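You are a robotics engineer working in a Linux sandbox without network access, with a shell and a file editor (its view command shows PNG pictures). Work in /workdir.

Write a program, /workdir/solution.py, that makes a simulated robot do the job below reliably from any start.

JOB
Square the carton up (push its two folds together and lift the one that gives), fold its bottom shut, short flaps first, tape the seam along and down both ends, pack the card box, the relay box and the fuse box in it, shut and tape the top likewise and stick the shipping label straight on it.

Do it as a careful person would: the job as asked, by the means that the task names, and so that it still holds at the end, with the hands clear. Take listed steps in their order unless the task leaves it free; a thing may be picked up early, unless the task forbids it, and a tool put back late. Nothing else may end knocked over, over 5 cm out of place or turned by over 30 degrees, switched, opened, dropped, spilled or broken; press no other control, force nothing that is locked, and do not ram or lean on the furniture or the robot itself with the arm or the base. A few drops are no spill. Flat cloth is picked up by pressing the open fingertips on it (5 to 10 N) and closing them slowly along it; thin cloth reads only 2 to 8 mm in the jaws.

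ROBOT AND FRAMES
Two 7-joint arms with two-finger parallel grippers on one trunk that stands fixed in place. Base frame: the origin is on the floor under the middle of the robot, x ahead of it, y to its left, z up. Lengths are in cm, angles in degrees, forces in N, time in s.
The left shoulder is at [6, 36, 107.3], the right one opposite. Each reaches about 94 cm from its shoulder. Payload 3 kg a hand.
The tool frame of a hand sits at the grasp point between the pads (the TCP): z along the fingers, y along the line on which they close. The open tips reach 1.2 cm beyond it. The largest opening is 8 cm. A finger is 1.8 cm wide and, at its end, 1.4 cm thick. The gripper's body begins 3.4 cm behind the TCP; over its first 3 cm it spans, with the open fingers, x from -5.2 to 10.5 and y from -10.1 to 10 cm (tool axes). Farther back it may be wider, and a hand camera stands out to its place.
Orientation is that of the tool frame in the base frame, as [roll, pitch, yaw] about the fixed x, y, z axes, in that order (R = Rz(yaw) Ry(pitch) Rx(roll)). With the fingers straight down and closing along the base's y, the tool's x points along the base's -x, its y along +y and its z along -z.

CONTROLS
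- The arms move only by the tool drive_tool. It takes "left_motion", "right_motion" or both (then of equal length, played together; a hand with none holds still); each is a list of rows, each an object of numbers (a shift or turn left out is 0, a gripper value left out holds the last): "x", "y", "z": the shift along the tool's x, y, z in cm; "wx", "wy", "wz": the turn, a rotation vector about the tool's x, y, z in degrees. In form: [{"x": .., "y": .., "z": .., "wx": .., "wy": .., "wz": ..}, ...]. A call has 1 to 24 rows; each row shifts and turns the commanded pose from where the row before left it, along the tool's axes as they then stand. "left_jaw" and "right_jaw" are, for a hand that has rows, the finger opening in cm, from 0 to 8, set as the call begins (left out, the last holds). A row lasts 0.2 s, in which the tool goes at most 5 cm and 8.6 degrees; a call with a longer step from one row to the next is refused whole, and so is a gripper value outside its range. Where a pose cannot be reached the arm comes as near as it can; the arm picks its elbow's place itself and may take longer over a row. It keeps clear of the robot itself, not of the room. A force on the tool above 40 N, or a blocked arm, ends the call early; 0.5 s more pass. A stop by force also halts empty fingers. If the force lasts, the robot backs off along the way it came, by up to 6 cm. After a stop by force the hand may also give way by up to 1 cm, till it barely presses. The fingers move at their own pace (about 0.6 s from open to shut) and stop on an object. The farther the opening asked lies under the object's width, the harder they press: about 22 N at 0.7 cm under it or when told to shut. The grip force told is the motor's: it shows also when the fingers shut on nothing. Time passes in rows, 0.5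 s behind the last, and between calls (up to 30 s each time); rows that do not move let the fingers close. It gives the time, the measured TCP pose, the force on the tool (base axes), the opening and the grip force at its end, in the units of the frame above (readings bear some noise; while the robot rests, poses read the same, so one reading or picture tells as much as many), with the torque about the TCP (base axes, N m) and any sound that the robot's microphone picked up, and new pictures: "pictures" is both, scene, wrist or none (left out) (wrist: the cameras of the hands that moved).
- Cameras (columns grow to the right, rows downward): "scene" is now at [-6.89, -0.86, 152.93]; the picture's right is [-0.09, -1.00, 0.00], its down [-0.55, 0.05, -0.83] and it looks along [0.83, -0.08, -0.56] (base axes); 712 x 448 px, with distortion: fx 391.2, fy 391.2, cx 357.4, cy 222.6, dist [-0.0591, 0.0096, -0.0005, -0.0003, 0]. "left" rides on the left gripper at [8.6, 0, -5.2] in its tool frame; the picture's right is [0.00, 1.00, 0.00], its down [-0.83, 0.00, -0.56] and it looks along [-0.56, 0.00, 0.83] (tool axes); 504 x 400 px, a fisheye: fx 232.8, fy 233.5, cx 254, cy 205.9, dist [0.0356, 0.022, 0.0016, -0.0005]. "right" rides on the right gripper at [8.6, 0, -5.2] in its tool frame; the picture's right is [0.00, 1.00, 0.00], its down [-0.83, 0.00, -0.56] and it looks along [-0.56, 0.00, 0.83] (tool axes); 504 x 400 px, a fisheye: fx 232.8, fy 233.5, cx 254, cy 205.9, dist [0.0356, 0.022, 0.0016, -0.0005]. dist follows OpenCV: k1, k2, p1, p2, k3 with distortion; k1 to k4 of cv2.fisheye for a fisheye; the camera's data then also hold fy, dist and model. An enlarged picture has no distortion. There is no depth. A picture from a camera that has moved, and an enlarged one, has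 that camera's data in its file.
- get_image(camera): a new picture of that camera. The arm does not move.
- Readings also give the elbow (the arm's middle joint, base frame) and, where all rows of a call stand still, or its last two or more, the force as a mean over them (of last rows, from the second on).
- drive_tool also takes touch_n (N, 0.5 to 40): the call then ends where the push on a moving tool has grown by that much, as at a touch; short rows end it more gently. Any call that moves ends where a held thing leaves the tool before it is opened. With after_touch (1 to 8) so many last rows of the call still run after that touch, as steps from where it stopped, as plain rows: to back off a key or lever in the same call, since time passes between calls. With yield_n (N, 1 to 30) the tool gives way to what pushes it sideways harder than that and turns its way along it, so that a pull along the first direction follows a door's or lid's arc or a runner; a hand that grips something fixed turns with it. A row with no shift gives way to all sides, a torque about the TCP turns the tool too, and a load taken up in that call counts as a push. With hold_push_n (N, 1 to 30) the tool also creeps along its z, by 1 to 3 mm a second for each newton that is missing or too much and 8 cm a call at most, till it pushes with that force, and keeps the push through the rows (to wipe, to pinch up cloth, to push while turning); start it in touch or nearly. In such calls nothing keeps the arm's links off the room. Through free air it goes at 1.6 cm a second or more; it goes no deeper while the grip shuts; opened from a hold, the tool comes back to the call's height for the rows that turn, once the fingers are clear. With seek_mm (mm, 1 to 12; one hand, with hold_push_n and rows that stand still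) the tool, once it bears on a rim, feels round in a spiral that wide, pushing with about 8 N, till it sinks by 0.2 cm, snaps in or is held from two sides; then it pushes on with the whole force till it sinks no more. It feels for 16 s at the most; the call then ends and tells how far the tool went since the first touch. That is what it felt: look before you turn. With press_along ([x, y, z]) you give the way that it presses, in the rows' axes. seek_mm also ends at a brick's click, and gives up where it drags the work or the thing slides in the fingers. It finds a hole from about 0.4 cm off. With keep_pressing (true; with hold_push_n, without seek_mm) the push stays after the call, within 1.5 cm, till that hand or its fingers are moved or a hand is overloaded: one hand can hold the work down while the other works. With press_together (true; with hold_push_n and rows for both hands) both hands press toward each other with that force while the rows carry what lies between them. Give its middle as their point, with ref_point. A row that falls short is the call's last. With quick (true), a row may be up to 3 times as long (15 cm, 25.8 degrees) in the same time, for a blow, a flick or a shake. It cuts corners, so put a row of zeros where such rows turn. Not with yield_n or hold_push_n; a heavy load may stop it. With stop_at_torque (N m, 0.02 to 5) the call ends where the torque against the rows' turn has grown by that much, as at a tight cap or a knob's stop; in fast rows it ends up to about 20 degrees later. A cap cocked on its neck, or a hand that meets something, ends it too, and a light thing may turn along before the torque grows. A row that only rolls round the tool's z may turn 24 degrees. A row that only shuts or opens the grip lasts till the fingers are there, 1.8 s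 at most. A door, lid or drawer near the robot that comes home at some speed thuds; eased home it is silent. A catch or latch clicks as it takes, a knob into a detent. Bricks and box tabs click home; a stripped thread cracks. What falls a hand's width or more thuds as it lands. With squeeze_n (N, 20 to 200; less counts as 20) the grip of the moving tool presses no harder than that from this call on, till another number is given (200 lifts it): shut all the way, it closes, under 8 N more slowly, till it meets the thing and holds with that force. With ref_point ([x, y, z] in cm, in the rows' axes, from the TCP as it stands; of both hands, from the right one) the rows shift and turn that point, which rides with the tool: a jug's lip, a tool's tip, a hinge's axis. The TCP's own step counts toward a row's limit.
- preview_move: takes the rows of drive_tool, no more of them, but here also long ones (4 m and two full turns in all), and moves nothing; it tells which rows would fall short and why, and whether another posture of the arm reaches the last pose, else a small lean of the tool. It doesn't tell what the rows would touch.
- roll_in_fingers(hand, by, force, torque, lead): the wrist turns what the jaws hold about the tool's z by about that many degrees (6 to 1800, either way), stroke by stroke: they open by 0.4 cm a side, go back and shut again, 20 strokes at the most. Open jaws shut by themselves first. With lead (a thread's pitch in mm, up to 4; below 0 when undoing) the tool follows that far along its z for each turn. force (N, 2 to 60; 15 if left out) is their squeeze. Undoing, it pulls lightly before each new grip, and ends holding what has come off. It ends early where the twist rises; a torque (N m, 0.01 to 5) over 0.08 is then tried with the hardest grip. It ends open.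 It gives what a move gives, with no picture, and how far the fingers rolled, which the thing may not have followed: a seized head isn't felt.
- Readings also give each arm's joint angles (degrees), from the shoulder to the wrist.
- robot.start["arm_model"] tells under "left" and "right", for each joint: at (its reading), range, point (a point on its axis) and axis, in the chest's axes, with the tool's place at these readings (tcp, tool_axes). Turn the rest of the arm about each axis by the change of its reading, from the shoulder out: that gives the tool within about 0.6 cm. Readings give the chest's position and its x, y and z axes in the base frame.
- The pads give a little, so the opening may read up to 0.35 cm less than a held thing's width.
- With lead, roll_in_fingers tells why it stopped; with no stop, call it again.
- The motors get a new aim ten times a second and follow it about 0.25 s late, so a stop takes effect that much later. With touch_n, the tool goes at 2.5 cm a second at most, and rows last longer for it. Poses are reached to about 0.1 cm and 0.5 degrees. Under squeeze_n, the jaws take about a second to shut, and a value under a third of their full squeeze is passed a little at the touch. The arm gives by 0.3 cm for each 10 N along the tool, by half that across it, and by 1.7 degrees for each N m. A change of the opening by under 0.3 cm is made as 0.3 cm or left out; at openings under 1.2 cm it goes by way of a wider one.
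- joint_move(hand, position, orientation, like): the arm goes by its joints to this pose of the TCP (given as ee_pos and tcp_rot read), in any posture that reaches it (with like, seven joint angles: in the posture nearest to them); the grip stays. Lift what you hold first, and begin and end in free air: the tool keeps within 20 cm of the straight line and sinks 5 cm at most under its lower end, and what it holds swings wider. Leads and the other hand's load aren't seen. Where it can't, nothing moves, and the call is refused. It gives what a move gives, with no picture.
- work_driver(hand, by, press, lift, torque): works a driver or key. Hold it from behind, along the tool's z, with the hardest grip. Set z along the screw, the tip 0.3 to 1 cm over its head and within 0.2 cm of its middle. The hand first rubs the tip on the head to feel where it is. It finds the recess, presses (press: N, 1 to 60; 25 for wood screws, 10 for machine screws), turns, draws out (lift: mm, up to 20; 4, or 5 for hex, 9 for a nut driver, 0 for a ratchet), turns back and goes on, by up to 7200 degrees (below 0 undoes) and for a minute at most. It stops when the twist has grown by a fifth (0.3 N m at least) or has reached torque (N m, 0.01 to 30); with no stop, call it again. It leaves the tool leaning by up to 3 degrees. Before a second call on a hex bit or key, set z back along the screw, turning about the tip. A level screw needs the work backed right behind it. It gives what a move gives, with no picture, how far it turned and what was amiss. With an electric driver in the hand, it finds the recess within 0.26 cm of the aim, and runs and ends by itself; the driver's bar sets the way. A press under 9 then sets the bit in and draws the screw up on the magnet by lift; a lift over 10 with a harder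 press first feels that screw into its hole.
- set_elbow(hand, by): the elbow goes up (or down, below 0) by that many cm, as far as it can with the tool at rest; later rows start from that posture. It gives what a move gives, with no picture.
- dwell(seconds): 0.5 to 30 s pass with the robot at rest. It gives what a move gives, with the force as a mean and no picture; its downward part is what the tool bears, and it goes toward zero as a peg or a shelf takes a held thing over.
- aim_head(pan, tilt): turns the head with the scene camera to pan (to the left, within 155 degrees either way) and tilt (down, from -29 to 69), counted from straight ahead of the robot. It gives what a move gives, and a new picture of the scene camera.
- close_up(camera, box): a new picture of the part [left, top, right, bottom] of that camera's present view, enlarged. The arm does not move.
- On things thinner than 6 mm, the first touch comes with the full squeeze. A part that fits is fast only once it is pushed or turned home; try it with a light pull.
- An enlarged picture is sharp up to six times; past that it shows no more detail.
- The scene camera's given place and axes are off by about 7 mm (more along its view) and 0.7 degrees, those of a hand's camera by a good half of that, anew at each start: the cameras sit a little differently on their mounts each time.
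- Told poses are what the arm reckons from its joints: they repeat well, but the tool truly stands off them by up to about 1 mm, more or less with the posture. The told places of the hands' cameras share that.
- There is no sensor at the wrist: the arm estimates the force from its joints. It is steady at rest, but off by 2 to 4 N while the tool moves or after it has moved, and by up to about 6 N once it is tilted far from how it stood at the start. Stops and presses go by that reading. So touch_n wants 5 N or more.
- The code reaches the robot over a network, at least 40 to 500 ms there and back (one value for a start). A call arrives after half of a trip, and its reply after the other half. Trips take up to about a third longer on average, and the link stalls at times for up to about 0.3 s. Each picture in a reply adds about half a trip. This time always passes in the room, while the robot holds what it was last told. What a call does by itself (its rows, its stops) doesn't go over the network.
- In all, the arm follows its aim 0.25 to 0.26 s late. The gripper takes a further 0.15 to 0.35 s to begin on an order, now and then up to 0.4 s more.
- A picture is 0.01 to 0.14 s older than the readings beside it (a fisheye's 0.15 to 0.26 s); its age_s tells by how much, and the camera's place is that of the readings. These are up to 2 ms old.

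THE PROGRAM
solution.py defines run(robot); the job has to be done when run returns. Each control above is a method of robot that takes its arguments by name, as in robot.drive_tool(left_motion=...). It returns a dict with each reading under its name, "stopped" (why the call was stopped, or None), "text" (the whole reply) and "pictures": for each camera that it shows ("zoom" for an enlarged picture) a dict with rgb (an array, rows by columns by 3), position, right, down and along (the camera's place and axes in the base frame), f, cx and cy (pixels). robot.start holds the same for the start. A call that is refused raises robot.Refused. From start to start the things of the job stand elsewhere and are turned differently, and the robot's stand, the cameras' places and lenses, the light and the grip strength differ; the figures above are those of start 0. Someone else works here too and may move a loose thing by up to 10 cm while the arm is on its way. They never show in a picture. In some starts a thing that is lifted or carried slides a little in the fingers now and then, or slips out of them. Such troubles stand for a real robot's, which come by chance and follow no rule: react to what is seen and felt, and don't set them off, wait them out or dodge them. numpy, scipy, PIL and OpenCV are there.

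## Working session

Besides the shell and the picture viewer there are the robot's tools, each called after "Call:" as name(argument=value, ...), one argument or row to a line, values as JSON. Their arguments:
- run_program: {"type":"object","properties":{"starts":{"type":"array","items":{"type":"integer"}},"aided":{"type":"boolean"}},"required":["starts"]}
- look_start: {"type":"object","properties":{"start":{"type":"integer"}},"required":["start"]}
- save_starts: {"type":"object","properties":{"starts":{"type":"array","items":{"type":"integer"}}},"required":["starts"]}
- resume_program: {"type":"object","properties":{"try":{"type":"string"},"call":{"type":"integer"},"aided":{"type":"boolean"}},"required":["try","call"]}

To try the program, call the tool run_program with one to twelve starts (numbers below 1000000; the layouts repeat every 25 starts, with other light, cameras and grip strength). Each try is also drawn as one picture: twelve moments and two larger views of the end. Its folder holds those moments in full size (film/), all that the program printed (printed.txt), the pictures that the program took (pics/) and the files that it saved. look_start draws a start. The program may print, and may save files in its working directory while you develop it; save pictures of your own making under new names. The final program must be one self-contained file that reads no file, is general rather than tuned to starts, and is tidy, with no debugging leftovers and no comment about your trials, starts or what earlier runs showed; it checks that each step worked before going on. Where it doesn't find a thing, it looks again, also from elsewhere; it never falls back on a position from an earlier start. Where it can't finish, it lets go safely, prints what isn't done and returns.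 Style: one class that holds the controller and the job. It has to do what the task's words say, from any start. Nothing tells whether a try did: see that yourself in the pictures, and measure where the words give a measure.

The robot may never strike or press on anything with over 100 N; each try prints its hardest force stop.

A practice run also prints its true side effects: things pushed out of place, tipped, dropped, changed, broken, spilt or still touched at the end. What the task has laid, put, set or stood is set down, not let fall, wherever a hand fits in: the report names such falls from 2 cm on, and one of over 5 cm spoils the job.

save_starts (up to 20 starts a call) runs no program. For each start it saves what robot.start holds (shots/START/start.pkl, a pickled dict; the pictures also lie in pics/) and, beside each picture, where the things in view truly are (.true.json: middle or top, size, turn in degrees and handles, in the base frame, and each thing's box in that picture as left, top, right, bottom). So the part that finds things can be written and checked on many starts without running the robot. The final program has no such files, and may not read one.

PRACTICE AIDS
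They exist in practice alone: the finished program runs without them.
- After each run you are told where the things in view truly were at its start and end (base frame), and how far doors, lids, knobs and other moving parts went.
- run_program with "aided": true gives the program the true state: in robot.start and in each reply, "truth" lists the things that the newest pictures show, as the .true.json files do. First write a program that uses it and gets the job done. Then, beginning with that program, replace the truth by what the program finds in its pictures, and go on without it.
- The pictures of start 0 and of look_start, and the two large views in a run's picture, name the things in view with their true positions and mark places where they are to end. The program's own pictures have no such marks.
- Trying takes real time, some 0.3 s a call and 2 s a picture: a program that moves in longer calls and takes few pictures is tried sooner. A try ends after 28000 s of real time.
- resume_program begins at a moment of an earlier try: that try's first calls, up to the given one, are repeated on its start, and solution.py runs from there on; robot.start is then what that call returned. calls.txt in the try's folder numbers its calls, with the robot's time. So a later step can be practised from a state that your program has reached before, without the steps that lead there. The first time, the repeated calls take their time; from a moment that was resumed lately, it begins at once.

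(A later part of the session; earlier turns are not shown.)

```bash
cd /workdir; for s in 0 2 10 12 14 18; do echo "=== $s"; grep -v "^   fit\|^   search\|^   flap\|^==\|at trouble" runs/138_start$s/dev.txt | cut -c1-190 | awk '!(substr($0,1,8)=="  spot #" && substr($0,13,40)==last) {print} {if(substr($0,1,8)=="  spot #") last=substr($0,13,40)}' | uniq | head -42; done
```

```text
=== 0
  #126 _drop_call:1946<square_up:1138 stopped in row 10 (right hand): the force on the tool changed by as much as was asked; the commanded pose now 
DROP far row 1 of 8 call 229
   raised #229 [('tape', 1454), ('lay_tape', 1515), ('roll', 1489), ('move', 666), ('_drop_call', 1945)]
Trouble: test drop
  spot #245 [ 97.5 -37.6  76.6] [180.  -4. 124.] true [97.7, -37.5, 76.7] carton [ 66. -21. -14.]
  option roller (14.15, 20, 0, 180, -22, 1, 0)
  slide [62. -2. 14.] False
  spot #276 [ 97.5 -37.6  76.6] [179.  -4. 124.] true [97.7, -37.5, 76.7] carton [62. -2. 14.]
  option roller (14.15, -10, 0, 180, 0, 0.3, 0)
  #281 _drop_call:1946<drag_gun:1388 stopped in row 14 (right hand): the held thing left the tool; the commanded pose is now the measured one
Trouble: stopped in row 14 (right hand): the held thing left the tool; the commanded pose is now the measured one
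  spot #298 [ 89.7 -40.4  76.6] [179.  -4. 159.] true [89.9, -40.3, 76.7] carton [62. -2. 14.]
  option roller (14.15, 0, 0, 180, 0, 0.3, -32)
  #303 _drop_call:1946<drag_gun:1388 stopped in row 11 (right hand): the held thing left the tool; the commanded pose is now the measured one
Trouble: stopped in row 11 (right hand): the held thing left the tool; the commanded pose is now the measured one
  spot #320 [ 83.9 -43.7  76.5] [-179.   -5.  178.] true [83.9, -43.9, 76.8] carton [62. -2. 14.]
  option roller (14.15, -10, 0, 180, 0, 0.3, 0)
  #325 _drop_call:1946<drag_gun:1388 stopped in row 11 (right hand): the held thing left the tool; the commanded pose is now the measured one
Trouble: stopped in row 11 (right hand): the held thing left the tool; the commanded pose is now the measured one
  spot #342 [ 78.  -48.2  76.6] [-179.   -4. -168.] true [78.1, -48.1, 76.7] carton [62. -2. 14.]
  option handle (-8.0, -10, 0, 180, 0, np.float64(0.2), 0)
   slid #347 red tape gun [-0.2  0.1  0.8] ['retrieve_gun1423', 'drag_gun1388', 'move666']
   slid #350 red tape gun [ 0.  -0.1 -0.6] ['drag_gun1393', 'lift681', 'move666']
  spot #365 [ 68.8 -59.5  76.6] [175.  -1. -17.] true [69.0, -59.5, 76.7] carton [62. -2. 14.]
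  option handle (-8.0, 0, 0, 180, 0, np.float64(0.2), 0)
  spot #389 [ 69.3 -58.4  77. ] [ -0.  -0. -15.] true [69.5, -58.5, 76.9] carton [62. -2. 14.]
RETRIEVED gun 132 s
  slide [ 68. -20.  -7.] False
  #515 _drop_call:1946<carry:1041 stopped in row 2 (left hand): the force on the tool changed by as much as was asked; the commanded pose now li
  #526 _drop_call:1946<take:1028 stopped in row 7 (right hand): the force on the tool changed by as much as was asked; the commanded pose now l
   slid #600 relay box [-1.1 -0.7  3.1] ['pack_boxes1628', 'pack1595', 'move666']
   slid #600 fuse box [ 1.1  0.7 -3.2] ['pack_boxes1628', 'pack1595', 'move666']
DROP far row 1 of 1 call 674
   raised #674 [('tape', 1454), ('lay_tape', 1524), ('roll', 1489), ('move', 666), ('_drop_call', 1945)]
Trouble: test drop
  spot #690 [ 99.4 -31.   76.8] [ -1.   0. 104.] true [99.4, -30.9, 76.9] carton [ 68. -20.  -7.]
  slide [ 69. -11.  -7.] True
  spot #721 [ 99.3 -31.   76.9] [  0.   0. 104.] true [99.4, -30.9, 76.9] carton [ 69. -11.  -7.]
Trouble: the gun cannot be laid out again
  spot #736 [ 99.3 -31.   76.9] [ -0.   0. 104.] true [99.4, -30.9, 76.9] carton [ 69. -11.  -7.]
Trouble: the gun cannot be laid out again
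  spot #766 [ 99.3 -31.   76.9] [  0.   0. 104.] true [99.4, -30.9, 76.9] carton [ 69. -11.  -7.]
=== 2
  #104 _drop_call:1946<square_up:1138 stopped in row 10 (right hand): the force on the tool changed by as much as was asked; the commanded pose now 
DROP far row 1 of 2 call 207
   raised #207 [('tape', 1454), ('lay_tape', 1515), ('roll', 1489), ('move', 666), ('_drop_call', 1945)]
Trouble: test drop
  spot #223 [ 97.3 -32.7  79. ] [-93. -21. 109.] true [97.5, -32.6, 78.9] carton [ 66. -20. -11.]
  option roller (14.15, 10, 0, 90, -35, 0, 0)
  slide [62. -2. 14.] False
  spot #254 [ 97.4 -32.7  79. ] [-93. -21. 109.] true [97.5, -32.6, 78.9] carton [62. -2. 14.]
  option roller (14.15, -30, 0, 90, -35, 0, 0)
Trouble: the gun is not in the hand
  spot #275 [100.5 -30.4  79.9] [-45.  -1. 109.] true [100.5, -30.4, 79.7] carton [62. -2. 14.]
Trouble: the gun cannot be laid out again
  spot #290 [100.4 -30.4  79.9] [-45.  -1. 109.] true [100.5, -30.4, 79.7] carton [62. -2. 14.]
Trouble: the gun cannot be laid out again
  spot #305 [100.4 -30.4  79.9] [-44.  -1. 109.] true [100.5, -30.4, 79.7] carton [62. -2. 14.]
Trouble: the gun cannot be laid out again
  spot #335 [100.4 -30.5  79.9] [-44.  -1. 109.] true [100.5, -30.4, 79.7] carton [62. -2. 14.]
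Trouble: the gun cannot be laid out again
FAILED tape the bottom RuntimeError('given up') [('work', 1885)]
bw=90 bb=51 rb=89 fb=51 lb=88 lw=90 rw=90 bt=-1 ft=1 lt=1 rt=-0
=== 10
  #93 _drop_call:1946<square_up:1138 stopped in row 9 (right hand): the force on the tool passed its limit at 40 N (the readings are from after the
DROP far row 1 of 2 call 195
   raised #195 [('tape', 1454), ('lay_tape', 1511), ('roll', 1489), ('move', 666), ('_drop_call', 1945)]
Trouble: test drop
  spot #211 [ 98.  -25.7  81.8] [-93.  26. 131.] true [98.3, -25.6, 81.7] carton [ 66. -20. -10.]
  slide [62. -2. 14.] False
  spot #243 [ 98.  -25.7  81.8] [-92.  26. 130.] true [98.3, -25.6, 81.7] carton [62. -2. 14.]
  option roller (14.15, 30, 180, 90, -22, 0, 0)
  #248 _drop_call:1946<drag_gun:1388 stopped in row 4 (right hand): the held thing left the tool; the commanded pose is now the measured one
Trouble: stopped in row 4 (right hand): the held thing left the tool; the commanded pose is now the measured one
  spot #265 [ 97.6 -32.7  79. ] [-92. -21. 112.] true [97.9, -32.4, 78.9] carton [62. -2. 14.]
  option roller (14.15, -30, 0, 90, -35, 0, 0)
  #269 _drop_call:1946<grip:684 stopped in row 3 (right hand): the held thing left the tool; the commanded pose is now the measured one
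Trouble: stopped in row 3 (right hand): the held thing left the tool; the commanded pose is now the measured one
  spot #285 [101.7 -29.3  76.9] [  1.   0. 101.] true [101.8, -29.1, 76.9] carton [62. -2. 14.]
Trouble: the gun cannot be laid out again
  spot #300 [101.6 -29.2  77. ] [  1.   0. 101.] true [101.8, -29.1, 76.9] carton [62. -2. 14.]
Trouble: the gun cannot be laid out again
  spot #315 [101.6 -29.3  77. ] [  1.   0. 101.] true [101.8, -29.1, 76.9] carton [62. -2. 14.]
Trouble: the gun cannot be laid out again
  spot #330 [101.7 -29.3  77. ] [  1.   0. 101.] true [101.8, -29.1, 76.9] carton [62. -2. 14.]
Trouble: the gun cannot be laid out again
FAILED tape the bottom RuntimeError('given up') [('work', 1885)]
bw=89 bb=51 rb=88 fb=51 lb=90 lw=91 rw=91 bt=-0 ft=2 lt=0 rt=0
=== 12
  #37 _drop_call:1946<carry:1041 stopped in row 2 (left hand): the force on the tool changed by as much as was asked; the commanded pose now li
  #50 _drop_call:1946<carry:1041 stopped in row 2 (left hand): the force on the tool changed by as much as was asked; the commanded pose now li
  #94 _drop_call:1946<square_up:1138 stopped in row 11 (right hand): the force on the tool changed by as much as was asked; the commanded pose now 
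DROP far row 1 of 2 call 198
   raised #198 [('tape', 1454), ('lay_tape', 1515), ('roll', 1489), ('move', 666), ('_drop_call', 1945)]
Trouble: test drop
  spot #214 [ 99.6 -21.4  81.9] [-92.  28. 180.] true [99.7, -21.1, 81.9] carton [ 66. -21.  -9.]
  slide [62. -2. 14.] False
  spot #246 [ 99.5 -21.2  81.9] [-89.  28. 179.] true [99.7, -21.1, 81.9] carton [62. -2. 14.]
  option roll (3.68, -10, 0, 90, 0, 3.8, 0)
  spot #268 [ 75.  -60.   79.1] [-90. -21. 179.] true [75.0, -60.0, 78.9] carton [62. -2. 14.]
  option handle (-8.0, -30, 0, 90, 0, np.float64(0.2), 0)
   slid #273 red tape gun [-0.4  0.   0.9] ['retrieve_gun1423', 'drag_gun1388', 'move666']
  #276 _drop_call:1946<lift:681 stopped in row 3 (right hand): the force on the tool changed by as much as was asked; the commanded pose now l
  spot #291 [ 67.4 -63.4  77. ] [ -2.  -1. -39.] true [67.4, -63.4, 76.9] carton [62. -2. 14.]
  option handle (-8.0, 0, 0, 0, 0, np.float64(0.2), 0)
   slid #296 red tape gun [ 0.1 -0.   0.6] ['retrieve_gun1423', 'drag_gun1388', 'move666']
   slid #297 red tape gun [-0.1  0.  -0.5] ['drag_gun1393', 'lift681', 'move666']
  #297 _drop_call:1946<lift:681 stopped in row 3 (right hand): the force on the tool changed by as much as was asked; the commanded pose now l
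  spot #312 [ 69. -60.  77.] [ -0.  -1. -15.] true [69.0, -60.0, 76.9] carton [62. -2. 14.]
RETRIEVED gun 211 s
  slide [ 68. -20.  -7.] False
   slid #468 relay box [-1.7 -0.   1.5] ['shift1058', 'carry1040', 'move666']
  #469 _drop_call:1946<carry:1041 stopped in row 2 (left hand): the force on the tool changed by as much as was asked; the commanded pose now li
   slid #513 relay box [-0.9 -0.8  3.1] ['pack_boxes1628', 'pack1595', 'move666']
   slid #513 fuse box [ 0.9  0.8 -3.1] ['pack_boxes1628', 'pack1595', 'move666']
DROP far row 1 of 2 call 584
   raised #584 [('tape', 1454), ('lay_tape', 1511), ('roll', 1489), ('move', 666), ('_drop_call', 1945)]
Trouble: test drop
  spot #601 [ 81.8 -37.1  79. ] [-91. -21.  85.] true [82.0, -37.1, 78.9] carton [ 68. -20.  -6.]
  option handle (-8.0, -20, 0, 90, 0, np.float64(0.2), 0)
   slid #606 red tape gun [-0.2  0.2  1. ] ['retrieve_gun1423', 'drag_gun1388', 'move666']
  #609 _drop_call:1946<lift:681 stopped in row 3 (right hand): the force on the tool changed by as much as was asked; the commanded pose now l
  spot #625 [ 68.3 -61.6  77. ] [ -2.  -0. -48.] true [68.3, -61.6, 76.9] carton [ 66. -24. -29.]
  option handle (-8.0, 0, 0, 0, 0, np.float64(0.2), 0)
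   slid #630 red tape gun [ 0.  -0.   0.5] ['retrieve_gun1423', 'drag_gun1388', 'move666']
  #631 _drop_call:1946<lift:681 stopped in row 3 (right hand): the force on the tool changed by as much as was asked; the commanded pose now l
  spot #646 [ 69. -60.  77.] [ -1.  -1. -15.] true [69.0, -60.0, 76.9] carton [ 66. -24. -29.]
RETRIEVED gun 102 s
  slide [ 68. -20.  -7.] False
  #658 _drop_call:1946<hands_beside:1164 ['left hand out of reach, approached as far as the arm can: row 6 (row 6: the arm is stretched; short by 0.5 cm and 6.0 degrees)']
   raised #658 [('slide', 1958), ('slide_carton', 1190), ('hands_beside', 1164), ('together', 678), ('move', 674)]
=== 14
  #62 _drop_call:1946<carry:1040 stopped in row 8 (left hand): the held thing left the tool; the commanded pose is now the measured one
   raised #62 [('square_up', 1128), ('prepare_flat', 1104), ('shift', 1058), ('carry', 1040), ('move', 674)]
Trouble: stopped in row 8 (left hand): the held thing left the tool; the commanded pose is now the measured one
RETRIEVED fuse box 0 s
  #195 _drop_call:1946<square_up:1138 stopped in row 10 (right hand): the force on the tool changed by as much as was asked; the commanded pose now 
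DROP far row 1 of 2 call 296
   raised #296 [('tape', 1454), ('lay_tape', 1511), ('roll', 1489), ('move', 666), ('_drop_call', 1945)]
Trouble: test drop
  spot #312 [ 97.9 -24.5  82. ] [-89.  31. 166.] true [97.8, -24.5, 82.1] carton [ 67. -20. -12.]
  slide [62. -2. 14.] False
  spot #344 [ 97.8 -24.7  82.1] [-90.  31. 167.] true [97.8, -24.5, 82.1] carton [63. -2. 14.]
  option roll (3.68, 0, 0, 90, 0, 3.8, 0)
  spot #366 [ 75.1 -61.2  79. ] [-89. -21. 167.] true [75.1, -61.2, 78.9] carton [63. -2. 14.]
  option handle (-8.0, -30, 0, 90, 0, np.float64(0.2), 0)
   slid #371 red tape gun [-0.1  0.   0.7] ['retrieve_gun1423', 'drag_gun1388', 'move666']
  #374 _drop_call:1946<lift:681 stopped in row 3 (right hand): the force on the tool changed by as much as was asked; the commanded pose now l
  spot #389 [ 67.1 -63.7  77. ] [ -2.  -1. -39.] true [67.2, -63.7, 76.9] carton [63. -2. 14.]
  option handle (-8.0, 0, 0, 0, 0, np.float64(0.2), 0)
  spot #410 [ 69. -60.  77.] [ -0.  -1. -15.] true [69.0, -60.0, 76.9] carton [63. -2. 14.]
RETRIEVED gun 214 s
  slide [ 68. -20.  -7.] False
  #556 _drop_call:1946<pack_boxes:1623 ['the right forearm leant on something, up to 4 N']
  #557 _drop_call:1946<lift:681 ['the right forearm leant on something, up to 5 N']
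  #579 _drop_call:1946<pack:1593 stopped in row 7 (right hand): the held thing left the tool; the commanded pose is now the measured one
   raised #579 [('traced', 1880), ('pack_boxes', 1628), ('pack', 1593), ('move', 674)]
Trouble: stopped in row 7 (right hand): the held thing left the tool; the commanded pose is now the measured one
RETRIEVED relay box 0 s
  #592 _drop_call:1946<pack:1593 stopped in row 9 (right hand): the held thing left the tool; the commanded pose is now the measured one
   raised #592 [('traced', 1880), ('pack_boxes', 1628), ('pack', 1593), ('move', 674)]
Trouble: stopped in row 9 (right hand): the held thing left the tool; the commanded pose is now the measured one
RETRIEVED relay box 0 s
  #605 _drop_call:1946<pack:1593 stopped in row 4 (right hand): the held thing left the tool; the commanded pose is now the measured one
   raised #605 [('traced', 1880), ('pack_boxes', 1628), ('pack', 1593), ('move', 674)]
Trouble: stopped in row 4 (right hand): the held thing left the tool; the commanded pose is now the measured one
RETRIEVED relay box 0 s
   slid #649 relay box [-0.9 -0.8  3.2] ['pack_boxes1628', 'pack1595', 'move666']
   slid #649 fuse box [ 0.9  0.8 -3.2] ['pack_boxes1628', 'pack1595', 'move666']
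  #716 _drop_call:1946<lay_tape:1509 ['right hand out of reach, approached as far as the arm can: row 1 (row 1: the arm is stretched; short by 1.1 cm and 2.0 degrees)']
   raised #720 [('traced', 1880), ('tape', 1454), ('lay_tape', 1509), ('move', 674)]
Trouble: a hand fell short
  #743 _drop_call:1946<lay_tape:1509 ['right hand out of reach, approached as far as the arm can: row 1 (row 1: the arm is stretched; short by 1.0 cm and 2.0 degrees)']
   raised #747 [('traced', 1880), ('tape', 1454), ('lay_tape', 1509), ('move', 674)]
=== 18
  #92 _drop_call:1946<square_up:1138 stopped in row 11 (right hand): the force on the tool changed by as much as was asked; the commanded pose now 
DROP far row 1 of 1 call 209
   raised #209 [('tape', 1454), ('lay_tape', 1520), ('roll', 1489), ('move', 666), ('_drop_call', 1945)]
Trouble: test drop
  spot #225 [ 99.5 -20.9  82. ] [-91.  29. 180.] true [99.4, -20.6, 82.0] carton [ 67. -20.  -9.]
  slide [62. -2. 14.] False
  spot #257 [ 99.4 -20.8  82. ] [-90.  30. 179.] true [99.4, -20.6, 82.0] carton [62. -2. 13.]
  option roll (3.68, -10, 0, 90, 0, 3.8, 0)
   slid #262 red tape gun [-1.8  0.1  1.5] ['retrieve_gun1423', 'drag_gun1388', 'move666']
  #264 _drop_call:1946<lift:681 stopped in row 3 (right hand): the force on the tool changed by as much as was asked; the commanded pose now l
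  spot #279 [ 71.4 -60.3  78.9] [-90. -21. 178.] true [71.3, -60.2, 78.9] carton [62. -2. 13.]
  option handle (-8.0, -20, 0, 90, 0, np.float64(0.2), 0)
   slid #284 red tape gun [-0.2 -0.   1. ] ['retrieve_gun1423', 'drag_gun1388', 'move666']
  #287 _drop_call:1946<lift:681 stopped in row 3 (right hand): the force on the tool changed by as much as was asked; the commanded pose now l
  spot #302 [ 68.2 -62.   76.9] [ -1.  -0. -50.] true [68.3, -61.9, 76.9] carton [62. -2. 13.]
  option handle (-8.0, 0, 0, 0, 0, np.float64(0.2), 0)
   slid #307 red tape gun [ 0.  -0.3  0.8] ['retrieve_gun1423', 'drag_gun1388', 'move666']
  #308 _drop_call:1946<lift:681 stopped in row 3 (right hand): the force on the tool changed by as much as was asked; the commanded pose now l
  spot #323 [ 68.8 -60.1  77. ] [ -0.  -1. -15.] true [68.9, -60.0, 76.9] carton [62. -2. 13.]
RETRIEVED gun 214 s
  slide [ 68. -20.  -7.] False
   slid #372 red tape gun [-0.2  0.4 -0. ] ['lay_tape1515', 'roll1489', 'move666']
   slid #374 red tape gun [-0.3 -0.4 -0. ] ['lay_tape1525', 'roll1489', 'move666']
   slid #530 relay box [-1.  -0.6  3.2] ['pack_boxes1628', 'pack1595', 'move666']
   slid #530 fuse box [ 0.9  0.7 -3.2] ['pack_boxes1628', 'pack1595', 'move666']
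  #596 _drop_call:1946<lay_tape:1509 stopped in row 5 (right hand): the held thing left the tool; the commanded pose is now the measured one
   raised #596 [('traced', 1880), ('tape', 1454), ('lay_tape', 1509), ('move', 674)]
Trouble: stopped in row 5 (right hand): the held thing left the tool; the commanded pose is now the measured one
  spot #613 [ 68.8 -60.6  76.9] [  0.  -1. -15.] true [68.8, -60.5, 76.9] carton [ 68. -20.  -6.]
RETRIEVED gun 12 s
DROP far row 1 of 2 call 635
   raised #635 [('tape', 1454), ('lay_tape', 1511), ('roll', 1489), ('move', 666), ('_drop_call', 1945)]
Trouble: test drop
  spot #652 [ 81.6 -37.5  79. ] [-91. -21.  84.] true [81.8, -37.4, 78.9] carton [ 68. -20.  -6.]
  option handle (-8.0, -20, 0, 90, 0, np.float64(0.2), 0)
   slid #657 red tape gun [-0.3  0.2  1.2] ['retrieve_gun1423', 'drag_gun1388', 'move666']
  #660 _drop_call:1946<lift:681 stopped in row 3 (right hand): the force on the tool changed by as much as was asked; the commanded pose now l
  spot #676 [ 68.6 -61.7  77. ] [ -2.  -0. -46.] true [68.7, -61.6, 76.9] carton [ 67. -25. -30.]
  option handle (-8.0, 0, 0, 0, 0, np.float64(0.2), 0)
   slid #681 red tape gun [ 0.  -0.3  0.7] ['retrieve_gun1423', 'drag_gun1388', 'move666']
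  #682 _drop_call:1946<lift:681 stopped in row 3 (right hand): the force on the tool changed by as much as was asked; the commanded pose now l
  spot #697 [ 68.9 -60.1  76.9] [  0.  -0. -16.] true [69.0, -60.0, 76.9] carton [ 67. -25. -30.]
```

```bash
cd /workdir && grep -v "^   search" runs/138_start16/dev.txt | cut -c1-200 | sed -n '/== 2 /,$p' | head -60
```

```text
== 2 stand it upside down: call 127 t 211 real 56 bw=89 lb=0 fb=0 bb=0 rb=-0 lw=91 rw=91 bt=-1 ft=1 lt=0 rt=-0
   fit carton l+r [ 70.4 -20.   89.1  90.9  -0.   -0.5   0.1  -1.2] 0.75 err [-0.   0.3  0.1]
   fit carton s [ 70.6 -20.1  89.1  90.    0.6  90.   -0.3  90. ] 0.97 err [ 0.1 -0.2 -0.9]
   flap False 120 0.00
== 3 fold the short bottom flaps: call 144 t 242 real 31 bw=90 lb=91 fb=0 bb=0 rb=83 lw=90 rw=90 bt=0 ft=0 lt=0 rt=-0
   fit carton r [ 70.4 -19.9  89.7  89.4  -0.5  90.    1.4  83.4] 0.95 err [-0.1  0.  -0.3]
   fit carton s [ 68.3 -20.1  -9.5  91.9   0.3  91.    0.6  90. ] 0.86 err [ 0.4 -0.1  0.5]
== 4 turn the carton lengthwise: call 156 t 262 real 27 bw=88 lb=90 fb=0 bb=0 rb=83 lw=92 rw=92 bt=-1 ft=0 lt=0 rt=-0
   fit carton l+r [ 68.3 -20.1  -9.7  92.1   0.7  90.   -1.2  90. ] 1.00 err [ 0.4 -0.1  0.3]
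  #165 _drop_call:1946<fold_long_flaps:1247 stopped in row 16 (right hand): the force on the tool passed its limit at 55 N (the readings are from after th
   raised #165 [('traced', 1880), ('fold_long_flaps', 1247), ('together', 678), ('move', 674)]
Trouble: stopped in row 16 (right hand): the force on the tool passed its limit at 55 N (the readings are from after the stop); the commanded pose is now the measured one
   at trouble bw=90 lb=90 fb=22 bb=27 rb=84 lw=90 rw=90 bt=1 ft=1 lt=0 rt=-0
   fit carton l+r [ 68.4 -20.2  -9.6  90.2   9.9  90.    8.6  90. ] 0.91 err [-0.   0.  -0.6]
  #180 _drop_call:1946<fold_long_flaps:1247 stopped in row 16 (right hand): the force on the tool passed its limit at 56 N (the readings are from after th
   raised #180 [('traced', 1880), ('fold_long_flaps', 1247), ('together', 678), ('move', 674)]
Trouble: stopped in row 16 (right hand): the force on the tool passed its limit at 56 N (the readings are from after the stop); the commanded pose is now the measured one
   at trouble bw=90 lb=90 fb=20 bb=27 rb=84 lw=90 rw=90 bt=2 ft=0 lt=0 rt=-0
   fit carton l+r [ 68.4 -20.4  -9.7  89.7  11.1  90.    8.7  90. ] 0.88 err [-0.1 -0.  -0.7]
  #195 _drop_call:1946<fold_long_flaps:1247 stopped in row 16 (left hand): the force on the tool passed its limit at 51 N (the readings are from after the
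   raised #195 [('traced', 1880), ('fold_long_flaps', 1247), ('together', 678), ('move', 674)]
Trouble: stopped in row 16 (left hand): the force on the tool passed its limit at 51 N (the readings are from after the stop); the commanded pose is now the measured one
   at trouble bw=90 lb=90 fb=26 bb=29 rb=85 lw=90 rw=90 bt=1 ft=1 lt=0 rt=-0
   fit carton l+r [ 68.4 -20.5  -9.7  89.6  14.6  90.   14.3  90. ] 0.97 err [-0.  -0.   0.3]
  #210 _drop_call:1946<fold_long_flaps:1247 stopped in row 16 (right hand): the force on the tool passed its limit at 54 N (the readings are from after th
   raised #210 [('traced', 1880), ('fold_long_flaps', 1247), ('together', 678), ('move', 674)]
Trouble: stopped in row 16 (right hand): the force on the tool passed its limit at 54 N (the readings are from after the stop); the commanded pose is now the measured one
   at trouble bw=90 lb=90 fb=23 bb=26 rb=84 lw=90 rw=90 bt=2 ft=1 lt=0 rt=-0
   fit carton l+r [ 68.6 -20.5 -10.1  90.   15.1  90.   14.1  90. ] 0.95 err [ 0.1 -0.  -0.1]
  #225 _drop_call:1946<fold_long_flaps:1247 stopped in row 16 (left hand): the force on the tool passed its limit at 56 N (the readings are from after the
   raised #225 [('traced', 1880), ('fold_long_flaps', 1247), ('together', 678), ('move', 674)]
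Trouble: stopped in row 16 (left hand): the force on the tool passed its limit at 56 N (the readings are from after the stop); the commanded pose is now the measured one
   at trouble bw=90 lb=90 fb=24 bb=25 rb=84 lw=90 rw=90 bt=2 ft=1 lt=0 rt=-0
   fit carton l+r [ 68.6 -20.6 -10.4  90.   14.8  90.   14.5  90. ] 0.92 err [-0.  -0.  -0.4]
  #240 _drop_call:1946<fold_long_flaps:1247 stopped in row 16 (left hand): the force on the tool passed its limit at 61 N (the readings are from after the
   raised #240 [('traced', 1880), ('fold_long_flaps', 1247), ('together', 678), ('move', 674)]
Trouble: stopped in row 16 (left hand): the force on the tool passed its limit at 61 N (the readings are from after the stop); the commanded pose is now the measured one
   at trouble bw=90 lb=90 fb=23 bb=27 rb=84 lw=90 rw=90 bt=2 ft=1 lt=0 rt=-0
   fit carton l+r [ 68.6 -20.6 -10.2  90.   14.9  90.   14.2  90. ] 0.93 err [ 0.  -0.  -0.2]
  #255 _drop_call:1946<fold_long_flaps:1247 stopped in row 16 (right hand): the force on the tool passed its limit at 46 N (the readings are from after th
   raised #255 [('traced', 1880), ('fold_long_flaps', 1247), ('together', 678), ('move', 674)]
Trouble: stopped in row 16 (right hand): the force on the tool passed its limit at 46 N (the readings are from after the stop); the commanded pose is now the measured one
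   at trouble bw=90 lb=90 fb=24 bb=26 rb=84 lw=90 rw=90 bt=0 ft=1 lt=0 rt=-0
   fit carton l+r [ 68.7 -20.6 -10.3  90.   14.6  90.   14.5  90. ] 0.88 err [ 0.   0.1 -0.3]
  #270 _drop_call:1946<fold_long_flaps:1247 stopped in row 16 (right hand): the force on the tool passed its limit at 63 N (the readings are from after th
   raised #270 [('traced', 1880), ('fold_long_flaps', 1247), ('together', 678), ('move', 674)]
Trouble: stopped in row 16 (right hand): the force on the tool passed its limit at 63 N (the readings are from after the stop); the commanded pose is now the measured one
   at trouble bw=90 lb=90 fb=22 bb=27 rb=84 lw=90 rw=90 bt=1 ft=2 lt=0 rt=-0
   fit carton l+r [ 68.7 -20.6 -10.3  89.9  14.6  90.   14.5  90. ] 0.87 err [-0.   0.  -0.3]
  #285 _drop_call:1946<fold_long_flaps:1247 stopped in row 16 (left hand): the force on the tool passed its limit at 45 N (the readings are from after the
   raised #285 [('traced', 1880), ('fold_long_flaps', 1247), ('together', 678), ('move', 674)]
Trouble: stopped in row 16 (left hand): the force on the tool passed its limit at 45 N (the readings are from after the stop); the commanded pose is now the measured one
   at trouble bw=90 lb=90 fb=24 bb=26 rb=84 lw=90 rw=90 bt=1 ft=2 lt=0 rt=-0
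   fit carton l+r [ 68.9 -20.6 -10.3  90.   14.5  90.   14.4  90. ] 0.93 err [-0.   0.  -0.3]
  #300 _drop_call:1946<fold_long_flaps:1247 stopped in row 16 (right hand): the force on the tool passed its limit at 45 N (the readings are from after th
   raised #300 [('traced', 1880), ('fold_long_flaps', 1247), ('together', 678), ('move', 674)]
Trouble: stopped in row 16 (right hand): the force on the tool passed its limit at 45 N (the readings are from after the stop); the commanded pose is now the measured one
   at trouble bw=90 lb=90 fb=22 bb=26 rb=84 lw=90 rw=90 bt=1 ft=2 lt=0 rt=-0
   fit carton l+r [ 68.9 -20.7 -10.1  89.6  14.7  90.   14.5  90. ] 0.88 err [-0.   0.  -0.1]
  #315 _drop_call:1946<fold_long_flaps:1247 stopped in row 16 (right hand): the force on the tool passed its limit at 58 N (the readings are from after th
```

```bash
cd /workdir && ls && ls src dev && wc -l src/*.py
```

```text
dev
pics
runs
shots
solution.py
src
start0
t_list.py
dev:
ana.py
build.py
cal.pkl
drops.py
ed.py
ends.py
far2.txt
far_poses.txt
fits.py
g128.pkl
gunsets.pkl
hook.py
kin.py
last.py
lay.py
lean.pkl
lib.py
lib0.py
log.sh
mk.sh
mkat.py
off.py
plan.py
seq.py
sheet.py
src_078
src_083
src_087
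src_098
src_105
src_111
src_112
src_117
src_122
src_127
src_129
sv.py
t1.py
t14.py
t15.py
t16.py
t17.py
t18.py
t19.py
t2.py
t20.py
t21.py
t22.py
t23.py
t24.py
t25.py
t26.py
t27.py
t28.py
t29.py
t3.py
t30.py
t31.py
t32.py
t33.py
t34.py
t4.py
t5.py
t6.py
t7.py
t8.py
t9.py
tapes.py
vt.py
x_box.py
x_drop.py
x_drops.py
x_far.py
x_label.py
x_retr.py
x_retr2.py
x_tape.py
x_tmp.py

src:
a_head.py
b_geo.py
c_vis.py
d_ctl.py
e_box.py
f_erect.py
g_fold.py
h_gun.py
h_tape.py
i_pack.py
j_label.py
z_run.py
   46 src/a_head.py
  347 src/b_geo.py
  203 src/c_vis.py
  354 src/d_ctl.py
  110 src/e_box.py
  151 src/f_erect.py
   37 src/g_fold.py
  178 src/h_gun.py
  113 src/h_tape.py
  127 src/i_pack.py
   67 src/j_label.py
   59 src/z_run.py
 1792 total
```

```bash
cd /workdir && cat dev/build.py && for f in src/*.py; do diff -q $f dev/src_129/$(basename $f); done
```

```text
#!/usr/bin/env python3
# build.py final | dev [LAST] [RUN STAGE] | exp RUN CALL < snippet (defines EXP(self))
import sys,glob,pickle,zlib,base64,os
src=''.join(open(f).read() for f in sorted(glob.glob('/workdir/src/*.py'))); a=sys.argv
enc=lambda st:base64.b64encode(zlib.compress(pickle.dumps(st))).decode()
run=lambda n:sorted(glob.glob(f'/workdir/runs/{n}*'))[0]
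if a[1]=='exp':
    d=run(a[2]); n=int(a[3])
    if os.path.exists(d+'/at.pkl'): at,head=pickle.load(open(d+'/at.pkl','rb')); st=dict(at[n],head=head,stage=0)
    else: st=pickle.load(open(d+'/state1.pkl','rb')); st['calls']=n; del st['aim']
    src+=open('/workdir/dev/hook.py').read()+f'LAST=99\nSTATE={enc(st)!r}\n'+sys.stdin.read(); print('resume',os.path.basename(d),'call',n)
elif a[1]=='dev':
    last=int(a[2]) if len(a)>2 else 99; s=''
    if len(a)>3:
        d=run(a[3]); st=pickle.load(open(f'{d}/state{a[4]}.pkl','rb')); s=enc(st); print('resume',os.path.basename(d),'call',st['calls'])
    src+=open('/workdir/dev/hook.py').read()+f'LAST={last}\nSTATE={s!r}\n'
open('/workdir/solution.py','w').write(src); compile(src,'s','exec'); print(src.count('\n'),'lines')
Files src/b_geo.py and dev/src_129/b_geo.py differ
Files src/d_ctl.py and dev/src_129/d_ctl.py differ
Files src/h_gun.py and dev/src_129/h_gun.py differ
```

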